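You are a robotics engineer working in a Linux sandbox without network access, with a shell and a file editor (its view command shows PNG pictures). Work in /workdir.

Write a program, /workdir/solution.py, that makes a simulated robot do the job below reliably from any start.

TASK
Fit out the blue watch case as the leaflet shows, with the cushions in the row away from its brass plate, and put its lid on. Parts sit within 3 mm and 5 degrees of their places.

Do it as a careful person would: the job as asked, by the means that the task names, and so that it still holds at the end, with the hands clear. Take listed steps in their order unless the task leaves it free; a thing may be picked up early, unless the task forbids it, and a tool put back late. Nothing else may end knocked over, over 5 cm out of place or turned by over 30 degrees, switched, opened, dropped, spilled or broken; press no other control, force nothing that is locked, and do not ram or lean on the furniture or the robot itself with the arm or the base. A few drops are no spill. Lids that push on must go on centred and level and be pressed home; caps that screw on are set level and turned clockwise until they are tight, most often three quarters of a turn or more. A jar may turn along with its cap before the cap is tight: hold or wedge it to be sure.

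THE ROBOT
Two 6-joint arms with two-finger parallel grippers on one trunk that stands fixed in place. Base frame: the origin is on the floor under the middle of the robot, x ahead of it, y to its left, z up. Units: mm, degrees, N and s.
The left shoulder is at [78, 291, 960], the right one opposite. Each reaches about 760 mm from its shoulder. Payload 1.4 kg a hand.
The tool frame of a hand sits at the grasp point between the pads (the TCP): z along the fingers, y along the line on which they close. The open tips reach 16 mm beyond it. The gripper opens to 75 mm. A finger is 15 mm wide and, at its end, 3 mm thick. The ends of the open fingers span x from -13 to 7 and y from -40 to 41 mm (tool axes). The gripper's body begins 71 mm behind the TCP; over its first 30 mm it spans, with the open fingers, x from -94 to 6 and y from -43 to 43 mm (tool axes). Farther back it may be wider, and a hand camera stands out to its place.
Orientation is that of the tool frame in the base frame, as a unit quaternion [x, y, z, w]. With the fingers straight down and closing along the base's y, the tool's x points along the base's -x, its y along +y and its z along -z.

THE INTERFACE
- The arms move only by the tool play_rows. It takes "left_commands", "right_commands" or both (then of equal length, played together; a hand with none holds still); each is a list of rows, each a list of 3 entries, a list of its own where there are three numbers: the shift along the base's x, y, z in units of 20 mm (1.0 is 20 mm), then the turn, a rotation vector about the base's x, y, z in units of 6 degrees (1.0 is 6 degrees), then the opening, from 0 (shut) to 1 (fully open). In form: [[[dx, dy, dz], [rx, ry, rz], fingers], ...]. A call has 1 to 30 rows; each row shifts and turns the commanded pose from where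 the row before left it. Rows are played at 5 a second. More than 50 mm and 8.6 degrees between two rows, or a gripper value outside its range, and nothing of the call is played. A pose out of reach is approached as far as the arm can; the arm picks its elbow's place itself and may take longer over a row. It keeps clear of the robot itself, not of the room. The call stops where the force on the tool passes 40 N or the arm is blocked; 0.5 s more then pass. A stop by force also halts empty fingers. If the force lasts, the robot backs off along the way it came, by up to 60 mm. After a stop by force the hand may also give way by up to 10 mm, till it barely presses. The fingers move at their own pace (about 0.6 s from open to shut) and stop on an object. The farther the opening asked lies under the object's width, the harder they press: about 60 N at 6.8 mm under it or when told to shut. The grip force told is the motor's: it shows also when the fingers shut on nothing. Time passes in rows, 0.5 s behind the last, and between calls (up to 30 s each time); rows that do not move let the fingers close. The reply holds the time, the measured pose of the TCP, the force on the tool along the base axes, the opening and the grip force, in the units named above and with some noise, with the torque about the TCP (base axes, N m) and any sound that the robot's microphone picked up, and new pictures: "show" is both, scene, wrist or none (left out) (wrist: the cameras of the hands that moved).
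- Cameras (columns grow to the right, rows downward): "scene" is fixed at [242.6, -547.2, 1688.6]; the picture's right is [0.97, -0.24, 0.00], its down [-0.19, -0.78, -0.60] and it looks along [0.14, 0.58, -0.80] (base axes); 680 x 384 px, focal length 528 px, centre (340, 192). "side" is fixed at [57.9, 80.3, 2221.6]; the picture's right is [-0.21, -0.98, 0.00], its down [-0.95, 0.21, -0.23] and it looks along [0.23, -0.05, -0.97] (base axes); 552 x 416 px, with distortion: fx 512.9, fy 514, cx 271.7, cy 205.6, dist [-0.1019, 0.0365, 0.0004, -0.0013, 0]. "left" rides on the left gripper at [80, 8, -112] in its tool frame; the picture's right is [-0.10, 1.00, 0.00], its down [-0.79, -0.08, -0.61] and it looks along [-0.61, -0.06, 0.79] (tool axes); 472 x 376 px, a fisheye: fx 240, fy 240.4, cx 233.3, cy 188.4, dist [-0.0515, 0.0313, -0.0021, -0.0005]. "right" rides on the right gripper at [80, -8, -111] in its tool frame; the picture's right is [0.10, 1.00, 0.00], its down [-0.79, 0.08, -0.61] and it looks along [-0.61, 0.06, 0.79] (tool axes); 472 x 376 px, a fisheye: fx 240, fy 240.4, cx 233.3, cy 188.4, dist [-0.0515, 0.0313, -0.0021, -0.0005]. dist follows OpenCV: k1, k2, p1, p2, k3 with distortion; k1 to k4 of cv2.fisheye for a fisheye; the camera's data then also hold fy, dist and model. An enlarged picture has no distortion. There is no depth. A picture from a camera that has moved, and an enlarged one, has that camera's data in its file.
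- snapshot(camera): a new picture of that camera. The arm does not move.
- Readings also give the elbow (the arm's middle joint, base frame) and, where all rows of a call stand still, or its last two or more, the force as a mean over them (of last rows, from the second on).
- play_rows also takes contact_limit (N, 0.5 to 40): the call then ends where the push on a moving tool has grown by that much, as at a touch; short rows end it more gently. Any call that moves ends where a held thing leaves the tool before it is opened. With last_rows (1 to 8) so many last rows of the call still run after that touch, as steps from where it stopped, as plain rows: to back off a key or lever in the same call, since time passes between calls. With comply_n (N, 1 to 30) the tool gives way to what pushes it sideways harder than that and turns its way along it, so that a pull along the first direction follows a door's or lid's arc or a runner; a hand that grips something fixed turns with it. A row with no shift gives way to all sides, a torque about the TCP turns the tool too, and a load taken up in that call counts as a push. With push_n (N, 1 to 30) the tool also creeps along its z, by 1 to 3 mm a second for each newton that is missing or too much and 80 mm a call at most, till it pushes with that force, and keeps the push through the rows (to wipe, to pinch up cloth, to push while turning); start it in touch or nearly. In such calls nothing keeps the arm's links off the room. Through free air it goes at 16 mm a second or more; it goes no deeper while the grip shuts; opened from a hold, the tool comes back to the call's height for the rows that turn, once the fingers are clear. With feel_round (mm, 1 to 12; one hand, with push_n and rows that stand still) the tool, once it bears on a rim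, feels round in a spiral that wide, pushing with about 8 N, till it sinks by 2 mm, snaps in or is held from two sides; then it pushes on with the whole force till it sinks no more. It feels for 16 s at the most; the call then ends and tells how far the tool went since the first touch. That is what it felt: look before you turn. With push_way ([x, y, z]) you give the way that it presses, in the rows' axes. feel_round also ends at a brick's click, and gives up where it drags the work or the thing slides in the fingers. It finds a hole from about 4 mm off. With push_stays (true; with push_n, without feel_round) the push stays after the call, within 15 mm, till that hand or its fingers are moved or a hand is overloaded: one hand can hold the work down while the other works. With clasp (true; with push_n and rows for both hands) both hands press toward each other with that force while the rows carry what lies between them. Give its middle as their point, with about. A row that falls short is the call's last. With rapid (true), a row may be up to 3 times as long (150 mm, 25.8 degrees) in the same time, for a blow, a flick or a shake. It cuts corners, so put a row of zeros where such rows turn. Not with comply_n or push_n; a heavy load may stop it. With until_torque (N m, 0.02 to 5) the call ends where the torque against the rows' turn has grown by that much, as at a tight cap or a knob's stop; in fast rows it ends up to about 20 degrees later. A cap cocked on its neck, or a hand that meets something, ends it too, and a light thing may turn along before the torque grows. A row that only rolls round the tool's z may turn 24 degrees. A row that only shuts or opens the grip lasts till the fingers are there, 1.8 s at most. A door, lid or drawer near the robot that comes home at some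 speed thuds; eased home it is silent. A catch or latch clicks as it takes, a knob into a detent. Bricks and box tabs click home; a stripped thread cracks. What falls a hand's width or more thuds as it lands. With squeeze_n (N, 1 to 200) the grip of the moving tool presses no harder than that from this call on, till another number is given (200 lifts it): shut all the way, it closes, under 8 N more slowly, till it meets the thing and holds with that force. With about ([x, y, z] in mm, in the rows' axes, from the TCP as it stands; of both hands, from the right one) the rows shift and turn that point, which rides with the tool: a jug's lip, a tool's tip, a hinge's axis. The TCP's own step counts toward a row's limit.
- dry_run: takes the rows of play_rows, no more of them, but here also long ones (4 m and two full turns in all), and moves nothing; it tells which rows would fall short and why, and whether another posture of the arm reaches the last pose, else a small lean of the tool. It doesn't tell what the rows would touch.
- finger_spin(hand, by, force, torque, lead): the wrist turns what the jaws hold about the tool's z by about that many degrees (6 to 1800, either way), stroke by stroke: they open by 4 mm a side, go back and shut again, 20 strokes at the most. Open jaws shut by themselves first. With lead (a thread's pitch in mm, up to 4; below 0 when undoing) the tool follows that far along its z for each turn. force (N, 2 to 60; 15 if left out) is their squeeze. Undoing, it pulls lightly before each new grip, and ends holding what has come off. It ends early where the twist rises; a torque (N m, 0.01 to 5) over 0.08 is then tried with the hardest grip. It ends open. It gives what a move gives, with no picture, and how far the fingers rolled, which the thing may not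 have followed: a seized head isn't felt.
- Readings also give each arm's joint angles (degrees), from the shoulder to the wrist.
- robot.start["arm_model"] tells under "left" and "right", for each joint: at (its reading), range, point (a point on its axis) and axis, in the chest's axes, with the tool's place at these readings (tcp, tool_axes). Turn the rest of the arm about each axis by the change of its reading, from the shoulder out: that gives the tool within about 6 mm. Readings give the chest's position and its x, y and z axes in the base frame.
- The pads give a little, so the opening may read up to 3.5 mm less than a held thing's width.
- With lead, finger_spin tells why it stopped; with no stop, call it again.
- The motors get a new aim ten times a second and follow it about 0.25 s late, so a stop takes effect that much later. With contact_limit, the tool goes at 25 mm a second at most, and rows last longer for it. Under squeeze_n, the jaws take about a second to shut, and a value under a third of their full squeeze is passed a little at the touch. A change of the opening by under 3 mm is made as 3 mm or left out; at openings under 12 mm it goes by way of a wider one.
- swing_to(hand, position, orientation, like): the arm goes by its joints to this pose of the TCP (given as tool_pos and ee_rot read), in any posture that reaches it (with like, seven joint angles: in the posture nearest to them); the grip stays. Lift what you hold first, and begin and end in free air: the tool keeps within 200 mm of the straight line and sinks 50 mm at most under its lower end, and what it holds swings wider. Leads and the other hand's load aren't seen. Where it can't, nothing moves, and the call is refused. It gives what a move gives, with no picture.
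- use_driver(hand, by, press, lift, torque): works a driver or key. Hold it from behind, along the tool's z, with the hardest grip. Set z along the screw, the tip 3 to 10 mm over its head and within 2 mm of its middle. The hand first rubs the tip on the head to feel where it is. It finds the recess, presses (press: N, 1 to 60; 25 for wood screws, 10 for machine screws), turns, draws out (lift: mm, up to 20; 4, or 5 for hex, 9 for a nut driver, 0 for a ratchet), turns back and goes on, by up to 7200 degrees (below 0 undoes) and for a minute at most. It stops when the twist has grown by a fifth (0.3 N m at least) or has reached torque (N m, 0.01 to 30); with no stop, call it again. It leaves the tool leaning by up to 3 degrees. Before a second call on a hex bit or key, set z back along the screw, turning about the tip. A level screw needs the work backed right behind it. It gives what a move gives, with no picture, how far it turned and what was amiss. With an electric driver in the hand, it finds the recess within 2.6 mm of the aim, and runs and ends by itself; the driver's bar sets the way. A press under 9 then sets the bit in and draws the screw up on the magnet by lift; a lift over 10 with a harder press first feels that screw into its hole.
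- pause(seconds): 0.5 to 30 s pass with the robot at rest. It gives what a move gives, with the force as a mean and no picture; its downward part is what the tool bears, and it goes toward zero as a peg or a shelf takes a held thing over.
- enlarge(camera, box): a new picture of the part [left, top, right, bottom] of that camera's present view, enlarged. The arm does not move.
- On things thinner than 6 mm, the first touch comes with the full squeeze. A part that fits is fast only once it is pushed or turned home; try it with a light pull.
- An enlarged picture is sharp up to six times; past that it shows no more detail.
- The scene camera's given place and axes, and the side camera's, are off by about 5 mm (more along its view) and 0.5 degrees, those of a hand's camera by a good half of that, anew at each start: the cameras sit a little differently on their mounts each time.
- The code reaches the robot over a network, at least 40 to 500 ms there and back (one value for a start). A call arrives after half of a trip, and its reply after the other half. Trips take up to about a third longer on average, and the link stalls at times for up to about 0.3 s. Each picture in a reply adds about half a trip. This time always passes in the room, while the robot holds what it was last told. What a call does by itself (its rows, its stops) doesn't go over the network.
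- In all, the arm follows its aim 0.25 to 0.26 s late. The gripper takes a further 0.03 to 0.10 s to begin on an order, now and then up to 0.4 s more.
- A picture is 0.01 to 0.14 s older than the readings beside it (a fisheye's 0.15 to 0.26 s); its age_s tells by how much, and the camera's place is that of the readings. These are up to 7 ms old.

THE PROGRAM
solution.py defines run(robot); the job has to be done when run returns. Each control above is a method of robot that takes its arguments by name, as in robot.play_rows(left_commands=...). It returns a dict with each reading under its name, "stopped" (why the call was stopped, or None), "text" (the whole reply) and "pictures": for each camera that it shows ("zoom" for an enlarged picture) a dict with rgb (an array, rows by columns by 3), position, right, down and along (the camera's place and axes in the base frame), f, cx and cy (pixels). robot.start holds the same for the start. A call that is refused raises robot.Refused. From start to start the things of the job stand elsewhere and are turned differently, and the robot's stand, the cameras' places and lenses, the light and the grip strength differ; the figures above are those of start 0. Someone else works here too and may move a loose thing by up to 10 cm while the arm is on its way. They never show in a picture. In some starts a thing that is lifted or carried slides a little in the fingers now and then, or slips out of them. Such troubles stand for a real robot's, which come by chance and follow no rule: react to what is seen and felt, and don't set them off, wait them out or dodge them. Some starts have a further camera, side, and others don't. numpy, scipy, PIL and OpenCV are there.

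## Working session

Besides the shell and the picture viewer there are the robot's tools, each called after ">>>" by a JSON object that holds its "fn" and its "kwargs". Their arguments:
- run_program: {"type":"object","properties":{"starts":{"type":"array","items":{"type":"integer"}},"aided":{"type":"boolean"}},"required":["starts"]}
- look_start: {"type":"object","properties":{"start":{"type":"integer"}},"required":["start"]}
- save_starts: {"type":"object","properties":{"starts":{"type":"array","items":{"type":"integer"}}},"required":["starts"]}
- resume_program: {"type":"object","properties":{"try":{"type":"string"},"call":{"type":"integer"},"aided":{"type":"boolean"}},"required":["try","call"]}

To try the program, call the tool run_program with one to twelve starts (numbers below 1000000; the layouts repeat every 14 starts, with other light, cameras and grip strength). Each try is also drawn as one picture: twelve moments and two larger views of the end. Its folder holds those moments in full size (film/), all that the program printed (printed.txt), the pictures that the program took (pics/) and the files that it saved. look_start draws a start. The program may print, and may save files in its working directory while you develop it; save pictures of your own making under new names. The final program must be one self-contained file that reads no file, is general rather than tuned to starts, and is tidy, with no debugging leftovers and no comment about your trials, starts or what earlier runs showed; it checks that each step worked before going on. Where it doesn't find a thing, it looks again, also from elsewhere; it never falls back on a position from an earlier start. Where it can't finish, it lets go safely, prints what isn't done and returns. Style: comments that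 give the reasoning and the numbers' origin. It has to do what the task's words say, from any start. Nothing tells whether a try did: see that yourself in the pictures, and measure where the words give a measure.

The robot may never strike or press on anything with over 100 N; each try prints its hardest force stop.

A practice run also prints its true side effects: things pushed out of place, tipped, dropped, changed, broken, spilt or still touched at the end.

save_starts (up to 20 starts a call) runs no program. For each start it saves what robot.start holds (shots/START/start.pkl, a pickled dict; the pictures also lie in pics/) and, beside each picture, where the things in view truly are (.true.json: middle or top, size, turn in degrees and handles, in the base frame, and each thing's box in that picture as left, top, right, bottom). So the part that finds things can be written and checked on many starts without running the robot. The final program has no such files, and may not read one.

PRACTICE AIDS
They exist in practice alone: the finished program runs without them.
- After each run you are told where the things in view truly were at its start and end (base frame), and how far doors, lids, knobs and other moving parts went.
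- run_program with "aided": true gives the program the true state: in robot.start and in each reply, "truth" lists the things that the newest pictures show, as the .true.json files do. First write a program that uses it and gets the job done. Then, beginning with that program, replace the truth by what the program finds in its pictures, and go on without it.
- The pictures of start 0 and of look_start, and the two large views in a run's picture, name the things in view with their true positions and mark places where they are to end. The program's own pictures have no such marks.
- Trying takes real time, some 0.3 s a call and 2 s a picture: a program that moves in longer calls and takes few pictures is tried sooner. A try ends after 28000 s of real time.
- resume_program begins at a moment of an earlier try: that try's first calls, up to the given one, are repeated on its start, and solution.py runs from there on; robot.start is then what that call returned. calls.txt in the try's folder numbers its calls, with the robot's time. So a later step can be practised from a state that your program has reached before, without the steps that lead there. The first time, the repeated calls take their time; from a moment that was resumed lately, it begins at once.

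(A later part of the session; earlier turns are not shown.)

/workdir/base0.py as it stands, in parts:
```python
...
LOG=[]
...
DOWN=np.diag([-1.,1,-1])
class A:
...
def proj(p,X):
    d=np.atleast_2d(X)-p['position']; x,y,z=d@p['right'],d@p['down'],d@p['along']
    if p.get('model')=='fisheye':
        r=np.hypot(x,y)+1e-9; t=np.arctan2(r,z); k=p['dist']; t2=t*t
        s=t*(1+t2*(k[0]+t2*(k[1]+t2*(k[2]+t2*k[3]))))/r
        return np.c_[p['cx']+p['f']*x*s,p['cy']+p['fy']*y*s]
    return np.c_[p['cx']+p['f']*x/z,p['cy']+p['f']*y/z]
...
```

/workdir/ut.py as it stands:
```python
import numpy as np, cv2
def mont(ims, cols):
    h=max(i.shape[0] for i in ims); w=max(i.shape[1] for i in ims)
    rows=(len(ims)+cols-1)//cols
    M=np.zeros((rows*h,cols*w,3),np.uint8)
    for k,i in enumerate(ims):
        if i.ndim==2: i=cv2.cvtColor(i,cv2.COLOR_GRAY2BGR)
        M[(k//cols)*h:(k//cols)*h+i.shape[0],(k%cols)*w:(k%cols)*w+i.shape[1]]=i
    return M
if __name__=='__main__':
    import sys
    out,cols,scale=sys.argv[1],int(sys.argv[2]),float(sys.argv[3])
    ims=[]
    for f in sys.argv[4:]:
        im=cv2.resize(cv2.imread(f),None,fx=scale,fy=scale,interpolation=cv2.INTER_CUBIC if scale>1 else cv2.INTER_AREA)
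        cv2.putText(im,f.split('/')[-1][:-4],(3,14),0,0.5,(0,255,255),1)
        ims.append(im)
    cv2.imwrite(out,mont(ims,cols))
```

View /workdir/v/a.png

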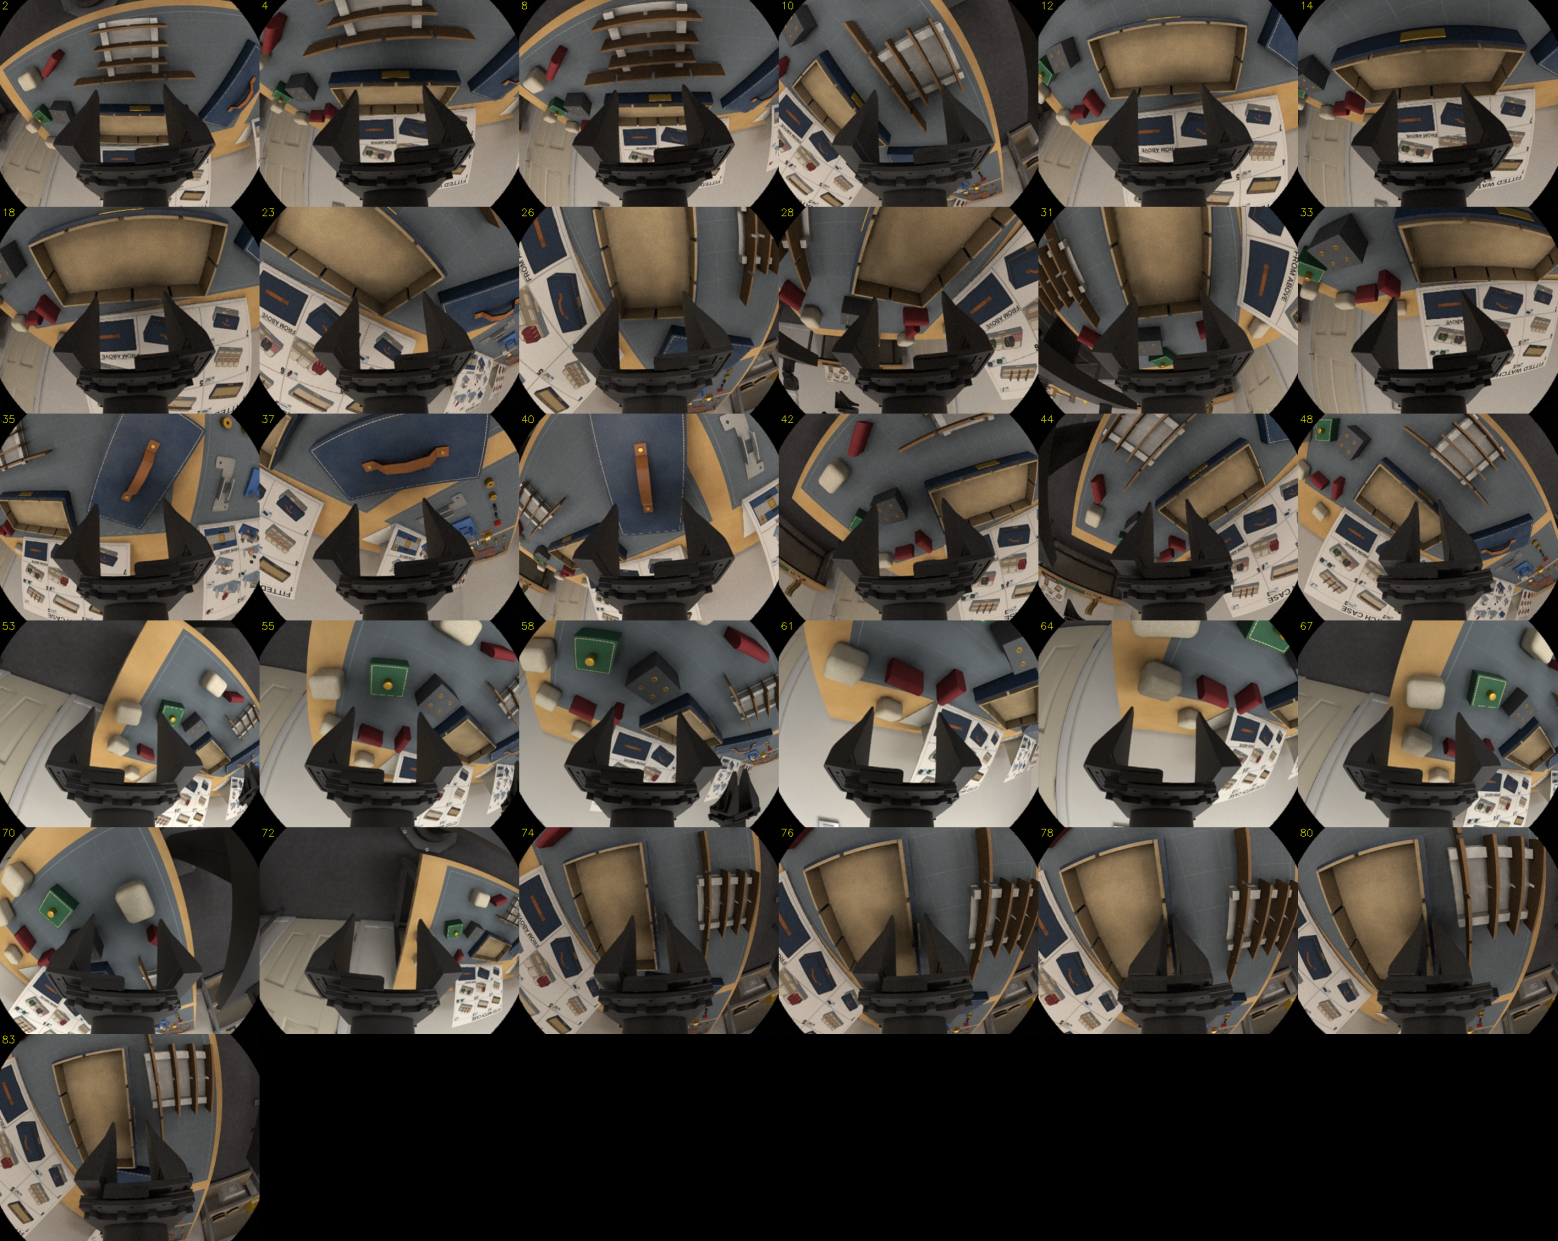

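View /workdir/v/b.png

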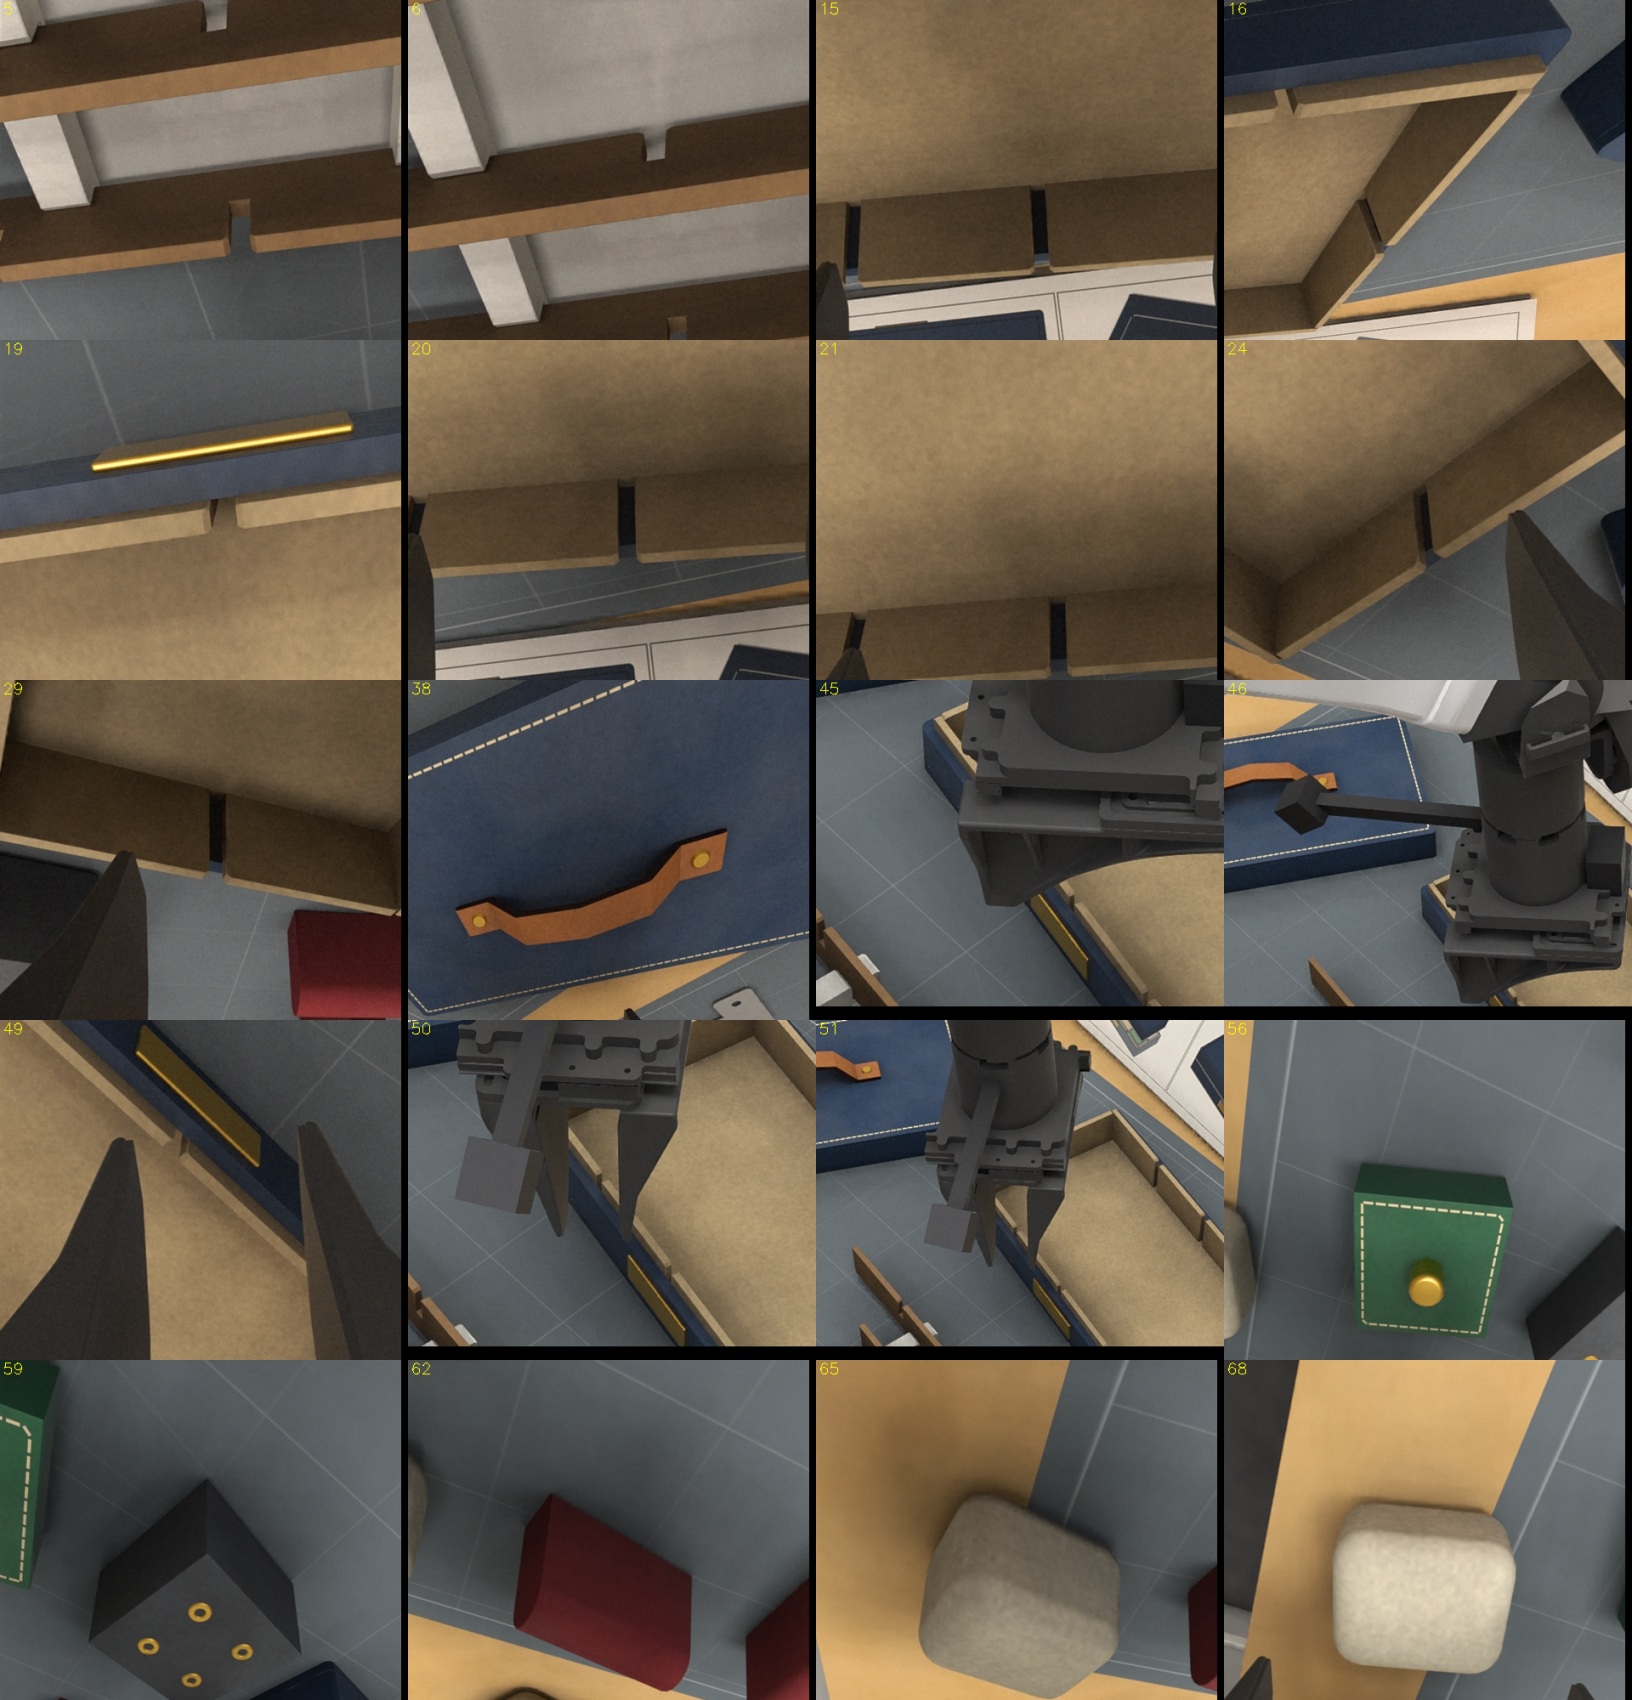

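```bash
cd /workdir
mkdir -p src; cat > src/geo.py <<'E'
import numpy as np
import cv2
from scipy.ndimage import gaussian_filter1d
from scipy.spatial import ConvexHull
from scipy.spatial.transform import Rotation

# ----------------------------------------------------------------------------------------------
# Poses: 4 x 4 matrices in the base frame, mm and degrees
# ----------------------------------------------------------------------------------------------


def rot(vector):
    return Rotation.from_rotvec(vector, degrees=True).as_matrix()


def rotvec(matrix):
    return Rotation.from_matrix(matrix[:3, :3]).as_rotvec(degrees=True)


def pose(place=(0, 0, 0), axes=None, yaw=0.0):
    T = np.eye(4)
    T[:3, :3] = rot([0, 0, yaw]) if axes is None else axes
    T[:3, 3] = place
    return T


def inv(T):
    return pose(-T[:3, :3].T @ T[:3, 3], T[:3, :3].T)


def apply(T, points):
    return np.asarray(points, float) @ T[:3, :3].T + T[:3, 3]


def nudged(T, twist):
    """T shifted by twist[:3] and turned by twist[3:] about its own origin, in the base axes."""
    return pose(T[:3, 3] + twist[:3], rot(twist[3:]) @ T[:3, :3])


def twist_to(A, B):
    """The twist for which nudged(A, twist) is B."""
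    return np.r_[B[:3, 3] - A[:3, 3], rotvec(B[:3, :3] @ A[:3, :3].T)]


def yaw_of(T):
    return np.degrees(np.arctan2(T[1, 0], T[0, 0]))


def wrap(angle, period=360.0):
    return (angle + period / 2) % period - period / 2


def unit(v):
    return v / (np.linalg.norm(v, axis=-1, keepdims=True) + 1e-12)


def norm(v):
    return float(np.linalg.norm(v))
E
cat > src/shapes.py <<'E'
from geo import *
# ----------------------------------------------------------------------------------------------
# Shapes: each thing is a few convex solids, measured in enlarged pictures from the hand cameras
# ----------------------------------------------------------------------------------------------

TABLE_Z = 740.0

# Colours of faces that look up, under the light in which the cutting mat has the first of them.
COLOURS = {'mat': (95, 103, 108), 'wood': (205, 160, 100), 'paper': (185, 178, 170), 'tan': (170, 140, 98),
           'blue': (50, 65, 95), 'brown': (140, 95, 58), 'steel': (200, 195, 188), 'red': (125, 40, 45),
           'grey': (75, 77, 82), 'green': (55, 105, 70), 'cream': (205, 195, 175), 'black': (75, 72, 70),
           'brass': (200, 160, 60), 'strap': (160, 95, 55)}
PAINTS = list(COLOURS)


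class Solid:
    """The convex hull of some points: its faces for casting rays, its edges for matching."""

    def __init__(self, points, paint, matched=True):
        self.points = np.asarray(points, float)
        self.paint = PAINTS.index(paint)
        hull = ConvexHull(self.points)
        self.planes = hull.equations[np.unique(hull.equations.round(4), axis=0, return_index=True)[1]]
        self.centre = (self.points.min(0) + self.points.max(0)) / 2
        self.radius = np.linalg.norm(self.points - self.centre, axis=1).max()
        self.edges = []
        for a, (corners, neighbours) in enumerate(zip(hull.simplices, hull.neighbors)):
            for k, b in enumerate(neighbours):
                na, nb = hull.equations[a, :3], hull.equations[b, :3]
                if matched and a < b and na @ nb < 0.9999:
                    self.edges.append(np.r_[self.points[np.delete(corners, k)].ravel(), na, nb])


class Shape:
    def __init__(self, solids):
        self.solids = solids
        self.points = np.vstack([s.points for s in solids])
        self.low, self.high = self.points.min(0), self.points.max(0)
        self.edges = np.array([e for s in solids for e in s.edges]).reshape(-1, 4, 3)


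def corners(xs, ys, zs):
    return [(x, y, z) for x in xs for y in ys for z in zs]


def both(half):
    return -half, half


def prism(outline, ys):
    return [(x, y, z) for x, z in outline for y in ys]


def rounded(hx, hy, radius, zs, steps=3):
    angles = np.linspace(0, np.pi / 2, steps + 1)
    return [(sx * (hx - radius + radius * np.cos(a)), sy * (hy - radius + radius * np.sin(a)), z)
            for a in angles for sx in both(1) for sy in both(1) for z in zs]

P = dict(ix=118.4, iy=58.4, lin=3.6, ox=126.5, oy=66.5, sh=28., fl=8., top=36., slot=4.8, pitch=60.2, ch=1.0, oc=1.2, cr=3.0,
         plx=22., pl0=8., pl1=24., plt=1.0,
         dl=121., ds=61., dt=2., dh=28., nw=2.4, nd=14., nc=1.0,
         cx=22., cy=27.5, cz=42., crr=9., rx=9., ry=27.5, rz=41., px=27.5, pz=40., kx=27.5, kz=30., kr=6., kt=43., ey=13.,
         lx=126.5, ly=66.5, lz=28., lr=3., hw=8., h1=43., h2=28., hz2=22., hz=27., ht=3., h0=60.,
         hx=50., hy=60., hb=4., hh=18., hbw=12., hs=2.5, hp=32., hxo=44.)


def case_shape(P=P):
    g = type('G', (), P)
    solids = [Solid(corners(both(g.ix + g.lin), both(g.iy + g.lin), (1, g.fl)), 'tan'),
              Solid(corners(both(g.plx), (-g.oy - g.plt, -g.oy), (g.pl0, g.pl1)), 'brass', False)]
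    shell = np.array(rounded(g.ox, g.oy, g.cr, (0, g.sh)))
    for axis, inner, other, slots in ((1, g.iy, g.ix, (-g.pitch, 0, g.pitch)), (0, g.ix, g.iy, (0,))):
        order = [0, 1, 2] if axis else [1, 0, 2]
        for side in both(1):
            wall = shell[shell[:, axis] * side > 0]
            back = wall.copy()
            back[:, axis] = side * (inner + g.lin)
            solids.append(Solid(np.vstack([wall, back]), 'blue'))
            stops = (-other - g.lin,) + slots + (other + g.lin,)
            for a, b in zip(stops, stops[1:]):
                a, ca = (a + g.slot / 2, g.ch) if a in slots else (a, g.oc)
                b, cb = (b - g.slot / 2, g.ch) if b in slots else (b, g.oc)
                piece = (corners((a, b), (side * inner, side * (inner + g.lin)), (g.fl - 1, g.top - g.oc))
                         + corners((a + ca, b - cb), (side * inner, side * (inner + g.lin - g.oc)), (g.top,)))
                solids.append(Solid(np.array(piece)[:, order], 'tan'))
    return Shape(solids)


def divider_shape(long, P=P):
    g = type('G', (), P)
    half, notches = (g.dl, (-g.pitch, 0, g.pitch)) if long else (g.ds, (0,))
    whole, cut = ((0, g.dh - g.nd), g.dh) if long else ((g.nd, g.dh), 0)
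    solids = [Solid(corners(both(half), both(g.dt), whole), 'brown')]
    stops = (-half,) + notches + (half,)
    for a, b in zip(stops, stops[1:]):
        a, b = a + g.nw * (a in notches), b - g.nw * (b in notches)
        solids.append(Solid(corners((a, b), both(g.dt), (g.dh - g.nd if long else g.nd, cut)), 'brown'))
    return Shape(solids)


def cushion_shape(P=P):
    g = type('G', (), P)
    points = []
    for a in np.linspace(0, np.pi / 2, 4):
        inset, rise = g.crr * (1 - np.cos(a)), g.crr * (1 - np.sin(a))
        points += rounded(g.cx - inset, g.cy - inset, g.crr - inset, (rise, g.cz - rise))
    return Shape([Solid(np.unique(np.round(points, 6), axis=0), 'cream')])


def roll_shape(P=P):
    g = type('G', (), P)
    crown = [(g.rx * np.cos(a), g.rz - g.rx + g.rx * np.sin(a)) for a in np.linspace(0, np.pi, 11)]
    return Shape([Solid(prism(crown + [(-g.rx, 0), (g.rx, 0)], both(g.ry)), 'red')])


def stud(x, y, radius, zs):
    return Solid([(x + radius * np.cos(a), y + radius * np.sin(a), z)
                  for a in np.arange(12) * np.pi / 6 for z in zs], 'brass')


def pad_shape(P=P):
    g = type('G', (), P)
    return Shape([Solid(corners(both(g.px), both(g.px), (0, g.pz)), 'grey')]
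                 + [stud(x, y, 3.3, (g.pz - 1, g.pz + 0.2)) for x in both(g.ey) for y in both(g.ey)])


def coffer_shape(P=P):
    g = type('G', (), P)
    return Shape([Solid(corners(both(g.kx), both(g.kx), (0, g.kz)), 'green'), stud(0, 0, g.kr, (g.kz, g.kt))])


def lid_shape(P=P):
    g = type('G', (), P)
    solids = [Solid(rounded(g.lx, g.ly, g.lr, (0, g.lz)), 'blue')]
    arch = [(g.h0, g.ht), (g.h1, g.ht), (g.h2, g.hz2), (0, g.hz)]
    for side in both(1):
        for (xa, za), (xb, zb) in zip(arch, arch[1:]):
            outline = [(side * x, g.lz + z - d) for x, z in ((xa, za), (xb, zb)) for d in (0, g.ht)]
            solids.append(Solid(prism(outline, both(g.hw)), 'strap'))
    return Shape(solids)


def holder_shape(P=P):
    g = type('G', (), P)
    solids = [Solid(corners(both(g.hx), both(g.hy), (0, g.hb)), 'steel')]
    stops = [-g.hy - g.hs] + [g.hp * k for k in (-1.5, -0.5, 0.5, 1.5)] + [g.hy + g.hs]
    for x in both(g.hxo):
        for a, b in zip(stops, stops[1:]):
            solids.append(Solid(corners((x - g.hbw / 2, x + g.hbw / 2), (a + g.hs, b - g.hs), (g.hb, g.hh)), 'steel'))
    return Shape(solids)

P.update(f0=5., f1=-7., ft=3., f2=6., f3=-16., fz=-14., ft2=8., f4=6., f5=-80., ft3=30., ftip=16.)


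def finger_shape(side, P=P):
    """One finger in the tool's axes, with its pad at y = 0."""
    g = type('G', (), P)
    tip = corners((g.f0, g.f1), (0, side * g.ft), (g.ftip,))
    knee = corners((g.f2, g.f3), (0, side * g.ft2), (g.fz,))
    root = corners((g.f4, g.f5), (0, side * g.ft3), (-58,))
    return Shape([Solid(tip + knee, 'black'), Solid(knee + root, 'black', False)])


def palm_shape():
    return Shape([Solid(corners((-94, 8), both(55), (-101, -56)), 'black', False),
                  Solid(corners((-80, -8), both(36), (-260, -101)), 'black', False)])
E
cat > src/vis.py <<'E'
from shapes import *
# ----------------------------------------------------------------------------------------------
# Seeing: the edges of the shapes are matched to colour steps in the pictures
# ----------------------------------------------------------------------------------------------

# Colours are compared as logarithms, so that exposure and colour cast drop out of a step. Hue
# counts for more than brightness, which shadows change.
TO_FEATURES = np.array([[1 / 3, 1 / 3, 1 / 3], [1.2, 0, -1.2], [-1.0, 2.0, -1.0]]).T
DARK = 12.0     # added before the logarithm: the grain would swamp the hue of dark pixels


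def features(rgb):
    return np.log(np.asarray(rgb, np.float32) + DARK) @ TO_FEATURES.astype(np.float32)


def expected_colour(paint, normals):
    """The light comes from above: upright faces are less than half as bright as level ones."""
    shade = 0.45 + 0.55 * np.clip(normals[:, 2], -0.3, 1)
    return features(np.array(list(COLOURS.values()))[paint] * shade[:, None])


class Picture:
    def __init__(self, data):
        self.rgb = np.asarray(data['rgb'], np.float32)
        self.height, self.width = self.rgb.shape[:2]
        self.focal = np.array([data['f'], data.get('fy', data['f'])])
        self.middle = np.array([data['cx'], data['cy']]) - PIXEL
        self.fisheye = data['dist'] if data.get('model') == 'fisheye' else None
        axes = np.array([data['right'], data['down'], data['along']]).T
        self.told = pose(data['position'], Rotation.from_matrix(axes).as_matrix())
        self.features = features(self.rgb)

    def pixels(self, camera, points):
        """Where points of the base frame show, and whether they are in the picture at all."""
        local = apply(inv(camera), points)
        off = np.hypot(local[:, 0], local[:, 1]) + 1e-9
        angle = np.arctan2(off, local[:, 2])
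        if self.fisheye is None:
            radius, valid = np.tan(np.minimum(angle, 1.5)), angle < 1.4
        else:
            radius = angle * np.polyval(np.r_[self.fisheye[::-1], 1], angle ** 2)
            valid = angle < 1.0     # the lens's image circle ends at about 60 degrees
        uv = self.middle + self.focal * local[:, :2] * (radius / off)[:, None]
        return uv, valid & (uv > 3).all(1) & (uv < [self.width - 4, self.height - 4]).all(1)

    def rays(self, camera, uv):
        xy = (uv - self.middle) / self.focal
        radius = np.linalg.norm(xy, axis=1) + 1e-9
        angle = np.arctan(radius)
        if self.fisheye is not None:
            angle = radius
            for _ in range(6):
                angle = radius / np.polyval(np.r_[self.fisheye[::-1], 1], angle ** 2)
        return np.c_[xy * (np.sin(angle) / radius)[:, None], np.cos(angle)] @ camera[:3, :3].T

PIXEL = 0.5

def sample(image, uv):
    uv = np.asarray(uv, np.float32)
    return cv2.remap(image, uv[..., 0], uv[..., 1], cv2.INTER_LINEAR, borderMode=cv2.BORDER_REPLICATE)


class Body:
    """A shape at a pose. The columns of freedom are twists of one standard deviation each."""

    def __init__(self, shape, T, freedom=None, rides=False):
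        self.shape, self.T, self.rides = shape, T, rides
        self.freedom = np.zeros((6, 0)) if freedom is None else freedom


def cast(eye, rays, bodies):
    """What each ray meets first: depth, body (-1 for none), paint and the face's normal."""
    depth, owner = np.full(len(rays), 1e5), np.full(len(rays), -1)
    paint, normal = np.zeros(len(rays), int), np.tile([0.0, 0, 1], (len(rays), 1))
    for index, body in enumerate(bodies):
        origin, ways = apply(inv(body.T), eye), rays @ body.T[:3, :3]
        for solid in body.shape.solids:
            to = solid.centre - origin
            reach = to @ to - solid.radius ** 2
            near = np.flatnonzero(ways @ to > (np.sqrt(reach) if reach > 0 else -np.inf))
            if not len(near):
                continue
            rate = ways[near] @ solid.planes[:, :3].T
            t = -(solid.planes[:, :3] @ origin + solid.planes[:, 3]) / np.where(abs(rate) < 1e-9, 1e-9, rate)
            entries = np.where(rate <= -1e-9, t, -np.inf)
            enter, leave = entries.max(1), np.where(rate > -1e-9, t, np.inf).min(1)
            hit = (enter < leave) & (enter > 0) & (enter < depth[near])
            found = near[hit]
            depth[found], owner[found], paint[found] = enter[hit], index, solid.paint
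            normal[found] = solid.planes[entries[hit].argmax(1), :3] @ body.T[:3, :3].T
    return depth, owner, paint, normal


def edge_points(picture, camera, body, spacing):
    """Points every few pixels on the edges of a body that could show: outlines and sharp creases."""
    edges = body.shape.edges
    eye = apply(inv(body.T), camera[:3, 3])
    facing = np.einsum('ekj,ej->ek', edges[:, 2:], eye - edges[:, 0]) > 0
    sharp = (edges[:, 2] * edges[:, 3]).sum(1) < 0.75
    chosen = np.flatnonzero(facing.any(1) & (sharp | ~facing.all(1)))
    a, b = edges[chosen, 0], edges[chosen, 1]
    seen_length = np.arccos(np.clip((unit(a - eye) * unit(b - eye)).sum(1), -1, 1)) * picture.focal[0]
    count = np.where(seen_length > 2.5, np.ceil(seen_length / spacing), 0).astype(int)
    which = np.repeat(np.arange(len(a)), count)
    share = (np.arange(len(which)) - np.repeat(np.cumsum(count) - count, count) + 0.5) / count[which]
    return a[which] + share[:, None] * (b - a)[which], unit(b - a)[which], chosen[which]


class Lines:
    """Short search lines across the visible edges, with how well each spot on them fits its edge."""

    def __init__(self, picture, camera, bodies, matched, reach, spacing=6.0):
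        parts = [edge_points(picture, camera, bodies[i], spacing) for i in matched]
        owner = np.concatenate([np.full(len(p[0]), i) for i, p in zip(matched, parts)])
        X = np.vstack([apply(bodies[i].T, p[0]) for i, p in zip(matched, parts)])
        way = np.vstack([p[1] @ bodies[i].T[:3, :3].T for i, p in zip(matched, parts)])
        edge = np.concatenate([p[2] for p in parts])
        uv, inside = picture.pixels(camera, X)
        owner, X, way, uv, edge = owner[inside], X[inside], way[inside], uv[inside], edge[inside]
        slope = np.stack([picture.pixels(camera, X + 0.05 * e)[0] - uv for e in np.eye(3)], 2) / 0.05
        along = unit(np.einsum('nij,nj->ni', slope, way))
        across = along[:, ::-1] * [1, -1]

        # Five rays for each point: is it hidden, what lies on its two sides, is another edge close by?
        eye, offsets = camera[:3, 3], np.array([-2.4, -0.4, 0, 0.4, 2.4])
        spots = uv[:, None] + offsets[:, None] * across[:, None]
        depth, met, paint, normal = cast(eye, picture.rays(camera, spots.reshape(-1, 2)), bodies)
        colour = expected_colour(paint, normal).reshape(-1, 5, 3)
        depth, met = depth.reshape(-1, 5), met.reshape(-1, 5)
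        own = np.linalg.norm(colour[:, 3] - colour[:, 1], axis=1)
        other = np.linalg.norm(colour[:, 0] - colour[:, 1], axis=1) + np.linalg.norm(colour[:, 4] - colour[:, 3], axis=1)
        keep = ((depth[:, 2] > np.linalg.norm(X - eye, axis=1) - 0.4) & (met[:, [1, 3]] == owner[:, None]).any(1)
                & ((own > 0.12) | (met[:, [1, 3]] < 0).any(1)))
        self.owner, self.X, self.uv, self.across, self.edge = owner[keep], X[keep], uv[keep], across[keep], edge[keep]
        self.gradient = np.einsum('ni,nij->nj', across, slope)[keep]
        self.clean = 1 / (1 + (2.0 * other / (own + 0.1))[keep] ** 2)
        self.reach = reach = int(reach) + 2
        self.score = self.place = np.zeros((0, 2 * reach + 1))
        if not keep.any():
            return
        colour, bare, along = colour[keep][:, [0, 4]], met[keep][:, [0, 4]] < 0, along[keep]

        steps = np.arange(-reach - 3, reach + 4.0)
        spots = self.uv[:, None] + steps[:, None] * self.across[:, None]
        rgb = np.mean([sample(picture.rgb, spots + k * along[:, None]) for k in (-1.6, -0.8, 0, 0.8, 1.6)], 0)
        step = gaussian_filter1d(features(rgb), 1.0, axis=1, order=1)[:, 3:-3] * 3.3
        size = np.linalg.norm(step, axis=2)
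        self.score = np.zeros(size.shape)
        for ground in ('mat', 'wood', 'paper'):     # what no shape covers is one of these
            sides = np.where(bare[..., None], features(COLOURS[ground]), colour)
            wanted = sides[:, 1] - sides[:, 0]
            strength = np.linalg.norm(wanted, axis=1)[:, None]
            agree = np.clip(np.einsum('ndc,nc->nd', step, unit(wanted)) / (size + 0.02), 0, 1)
            full = np.clip(0.5 * strength, 0.12, 0.4)
            self.score = np.maximum(self.score, agree ** 2 * np.minimum(size / full, 1) * (strength > 0.1))
        # The place of a step is taken from the plain pixel values, in which the blur is symmetric.
        plain = np.linalg.norm(gaussian_filter1d(rgb, 0.8, axis=1, order=1), axis=2)
        left, mid, right = plain[:, 2:-4], plain[:, 3:-3], plain[:, 4:-2]
        self.peak = (mid > left) & (mid >= right)
        self.place = steps[3:-3] + np.clip(0.5 * (left - right) / np.minimum(left - 2 * mid + right, -1e-6), -0.5, 0.5)

    def jacobian(self, T):
        """Pixels across each edge for a twist of its points about the origin of T."""
        return np.c_[self.gradient, np.cross(self.X - T[:3, 3], self.gradient) * np.pi / 180]

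    def nearest(self, shift, spread):
        """For each line the best step near the given shift: its place and its worth."""
        worth = self.peak * self.score * np.exp(-0.5 * ((self.place - shift[:, None]) / spread) ** 2)
        best, rows = worth.argmax(1), np.arange(len(worth))
        return self.place[rows, best], self.score[rows, best] * (worth[rows, best] > 0.02)


def search(lines, J, rows, rng, rounds=7, tries=1500):
    """The parameters (unit prior) that put most edges on fitting steps, by sampling ever more narrowly."""
    score, J = lines.score[rows], J[rows]
    if len(J) > 350:
        some = rng.choice(len(J), 350, replace=False)
        score, J = score[some], J[some]
    mean, cover = np.zeros(J.shape[1]), np.eye(J.shape[1]) * 1.5
    best, flat = mean, np.arange(len(J)) * score.shape[1]
    for _ in range(rounds):
        width = np.sqrt(np.mean(np.einsum('ni,ij,nj->n', J, cover, J)))
        soft = gaussian_filter1d(score, np.clip(0.2 * width, 0.6, 3.0), axis=1, mode='constant')
        soft[:, [0, -1]] = 0
        soft /= max(np.percentile(soft.max(1), 80), 1e-3)
        trial = np.vstack([best, rng.multivariate_normal(mean, cover, tries)])
        index = np.clip(np.rint(trial @ J.T).astype(int) + lines.reach, 0, score.shape[1] - 1)
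        merit = soft.ravel()[index + flat].mean(1) - 0.004 * (trial ** 2).sum(1)
        elite = trial[np.argsort(-merit)[:25]]
        best, mean = elite[0], elite[:12].mean(0)
        cover = 1.3 * np.cov(elite.T).reshape(cover.shape) + 0.03 * cover
    return best


def refine(lines, J, start, mean, spreads):
    """Robust least squares from start; mean is where the unit prior lies."""
    x = start
    for spread in spreads:
        place, worth = lines.nearest(J @ x, spread)
        weight = worth * lines.clean / (1 + ((place - J @ x) / (0.5 * spread)) ** 2) / 0.7 ** 2
        information = J.T @ (J * weight[:, None]) + np.eye(len(x))
        x = np.linalg.solve(information, J.T @ (weight * place) + mean)
    return x, np.linalg.inv(information)
E
cat > dv.py <<'E'
import sys; sys.path.insert(0,'/workdir/src')
import pickle, json, glob, time
from vis import *
from ut import mont
np.set_printoptions(precision=2, suppress=True, linewidth=200)
def draw(pic,cam,bodies,matched=None,scale=2,L=None):
    im=cv2.resize(pic.rgb[...,::-1].astype(np.uint8),None,fx=scale,fy=scale,interpolation=cv2.INTER_CUBIC)
    matched=[i for i,b in enumerate(bodies) if len(b.shape.edges)] if matched is None else matched
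    L=L or Lines(pic,cam,bodies,matched,3,spacing=4)
    if len(L.uv):
        pl,w=L.nearest(np.zeros(len(L.uv)),1.5)
        for uv,p,ww in zip(L.uv,pl,w):
            c=(0,255,0) if ww>0.25 and abs(p)<0.6 else (0,255,255) if ww>0.25 and abs(p)<1.5 else (0,0,255)
            cv2.circle(im,tuple(np.rint(((uv+.5)*scale-.5)*16).astype(int)),14,c,-1,cv2.LINE_AA,4)
    return im
def toolT(l,h): return pose(l[h+'_tool_pos'],Rotation.from_quat(l[h+'_ee_rot']).as_matrix())
KIND={'watch case':'case','long divider':'long','short divider':'short','watch cushion':'cushion','ring roll':'roll','cufflink pad':'pad','stud coffer':'coffer','case lid':'lid','divider holder':'holder'}
def truth(s):
    seen={}
    for f in glob.glob(f'/workdir/shots/{s}/pics/*.true.json'):
        for t in json.load(open(f))['things']:
            if t['name'] in KIND: seen[(t['name'],tuple(t['centre']))]=t
    out=[(KIND[t['name']],pose(t['centre'][:2]+[t['foot_top_z'][0]],yaw=t['yaw'])) for k,t in sorted(seen.items())]
    if not any(k=='holder' for k,_ in out):
        T=[T for k,T in out if k=='long'][0]; out.append(('holder',T@pose([0,-48,-8])))
    return out
E
cat > t4.py <<'E'
from dv import *
def shapes(P): return dict(case=case_shape(P),long=divider_shape(True,P),short=divider_shape(False,P),cushion=cushion_shape(P),roll=roll_shape(P),pad=pad_shape(P),coffer=coffer_shape(P),lid=lid_shape(P),holder=holder_shape(P),fp=finger_shape(1,P),fm=finger_shape(-1,P),palm=palm_shape())
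if __name__=='__main__':
    S=shapes(P); LOG=pickle.load(open('runs/008_start4/log.pkl','rb')); tr=truth(4)
    rng=np.random.default_rng(0); views=[]; ims=[]
    for i,l in enumerate(LOG[1:77],1):
        if 'cp' in l: last=l; continue
        h=l['h']; k,p=list(l['pictures'].items())[0]; pic=Picture(p); T=toolT(last,h)
        if l['tag']=='fingz' and p['rgb'].shape[1]>600: continue
        if k=='zoom': views.append(dict(views[-1],pic=pic,i=i)); continue
        M=inv(T)@pic.told; g=last[h+'_finger_gap']; Tt=T.copy(); t0=time.time()
        def scene(Tt): return [Body(S[k],X) for k,X in tr]+[Body(S['fp'],Tt@pose([0,g/2,0])),Body(S['fm'],Tt@pose([0,-g/2,0])),Body(S['palm'],Tt)]
        for reach,s in ((35,1),(12,.3),(4,.1)):
            L=Lines(pic,Tt@M,scene(Tt),range(len(tr)),reach); F=np.diag([6,6,6,3,3,3.])*s; J=-L.jacobian(Tt)@F
            x=search(L,J,slice(None),rng) if reach>5 else np.zeros(6)
            x,_=refine(L,J,x,np.zeros(6),(3,2,1.5,1.5)); Tt=nudged(Tt,F@x)
        print(i,h,twist_to(T,Tt),np.delete(last[h+'_joint angles'],2),round(time.time()-t0,2))
        views.append(dict(pic=pic,i=i,g=g,h=h,M=M,T=T,Tt=Tt,grp=i,q=last[h+'_joint angles']))
        if i in (2,14,26,35,55,67): ims.append(draw(pic,Tt@M,scene(Tt),scale=1.5))
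    cv2.imwrite('v/a.png',mont(ims,2)); pickle.dump(views,open('views4.pkl','wb'))
E
python3 t4.py
```

```text
2 left [ 0.19 -6.31  1.11 -2.81 -2.68 -0.97] [ 13.2  15.4 112.1  52.2  90.    7.4] 0.14
4 left [-0.67 -6.25  5.5  -2.08 -2.53 -1.82] [ 12.4  16.6 120.6  22.6  91.8   6. ] 0.13
8 left [-0.59 -6.31  5.37 -2.22 -2.66 -1.76] [ 15.2   4.2 136.8  19.4  92.8   8.5] 0.14
10 left [ 2.04 -4.08  4.37 -2.71 -2.69 -1.49] [  6.7  14.5 124.2  41.   90.3  66.5] 0.12
12 left [11.02 -5.59 14.78 -3.16 -7.45 -0.9 ] [11.  69.7 28.7 84.5 89.8  0.4] 0.11
14 left [-15.4    2.24 -11.06  -1.28   3.53  -2.86] [ 11.1  33.  100.5  16.3  89.9   0.3] 0.09
18 left [-3.14 -3.66  2.98 -1.86 -3.69 -1.18] [11.2 57.  56.2 56.5 89.9  0.3] 0.1
23 left [-1.91 -1.94  3.28 -2.07 -3.52 -1.51] [ 0.6 53.3 63.5 55.9 96.3 39.7] 0.1
26 left [-0.41 -0.06  4.46 -2.05 -3.86 -1.23] [-1.  54.1 61.6 63.6 90.2 77.7] 0.11
28 left [-1.64 -2.19  3.66 -2.49 -3.15 -1.27] [ 17.   46.3  76.6  45.1  74.6 -50.8] 0.09
31 left [-3.11 -3.68  0.3  -2.91 -2.33 -1.01] [ 23.6  54.5  60.8  64.5  89.8 -77. ] 0.11
33 left [-3.5  -4.69  6.6  -1.51 -2.6  -1.89] [ 24.8  33.7 100.8  12.1  97.5  11.5] 0.09
35 left [-2.43  1.95 -1.82 -1.08 -4.48 -1.27] [-22.6  48.7  60.1  70.9  89.6 -22.3] 0.08
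37 left [-1.13  3.47  3.29 -0.68 -3.51 -1.66] [-23.5  38.8  82.9  40.9  98.6  25.1] 0.07
40 left [-2.95  3.57 -1.35 -1.33 -4.06 -1.09] [-22.5  47.6  67.   65.   89.8 -51.2] 0.11
42 left [-2.04 -7.57 -0.62 -3.69 -1.61 -1.19] [30.3 40.7 76.6 62.1 89.1  0.4] 0.1
44 left [-2.98 -9.29 -0.41 -2.88 -2.59 -0.98] [ 19.9  28.8  87.2  63.7  89.9 -27.9] 0.12
48 left [-0.22 -4.08  2.72 -2.81 -3.07 -1.51] [10.9 25.8 91.8 62.6 89.9 52.6] 0.12
53 right [-4.73 -2.04  1.99  0.   -0.39 -0.6 ] [16.6 29.6 85.4 65.1 89.9 -3.5] 0.1
55 right [-4.58 -2.31  0.11 -0.06 -0.03 -0.44] [30.6 43.7 74.8 52.  92.2 14.4] 0.09
58 right [-4.68 -3.87 -1.91 -0.24  0.13 -0.36] [40.5 39.5 85.1 31.5 94.2 10. ] 0.12
61 right [-6.75 -1.77 -1.14 -0.19 -0.25 -0.4 ] [26.2 47.5 75.5 22.2 93.8  5.3] 0.08
64 right [-5.88 -0.36  0.13 -0.15  0.22 -0.04] [18.6 41.9 86.8 17.2 94.6  7. ] 0.08
67 right [-4.51 -0.47  1.73 -0.16 -0.25 -0.45] [17.8 52.3 62.3 64.9 90.3  3.7] 0.1
70 right [-3.61 -3.06 -1.13 -1.33 -0.2  -0.71] [ 48.   39.8  85.7  54.9  89.9 -11.7] 0.11
72 right [-4.31 -0.39  1.17  0.4  -0.56 -0.42] [  0.    3.4 108.2  68.4  90.    0.1] 0.09
74 left [ 0.1  -5.05  5.81 -1.63 -3.68 -1.27] [ 9.5 36.7 90.7 53.  90.  88.1] 0.13
76 left [ 1.71 -4.04  5.19 -1.97 -3.24 -1.2 ] [ 9.5 42.4 93.7 43.8 90.  88.3] 0.12
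```

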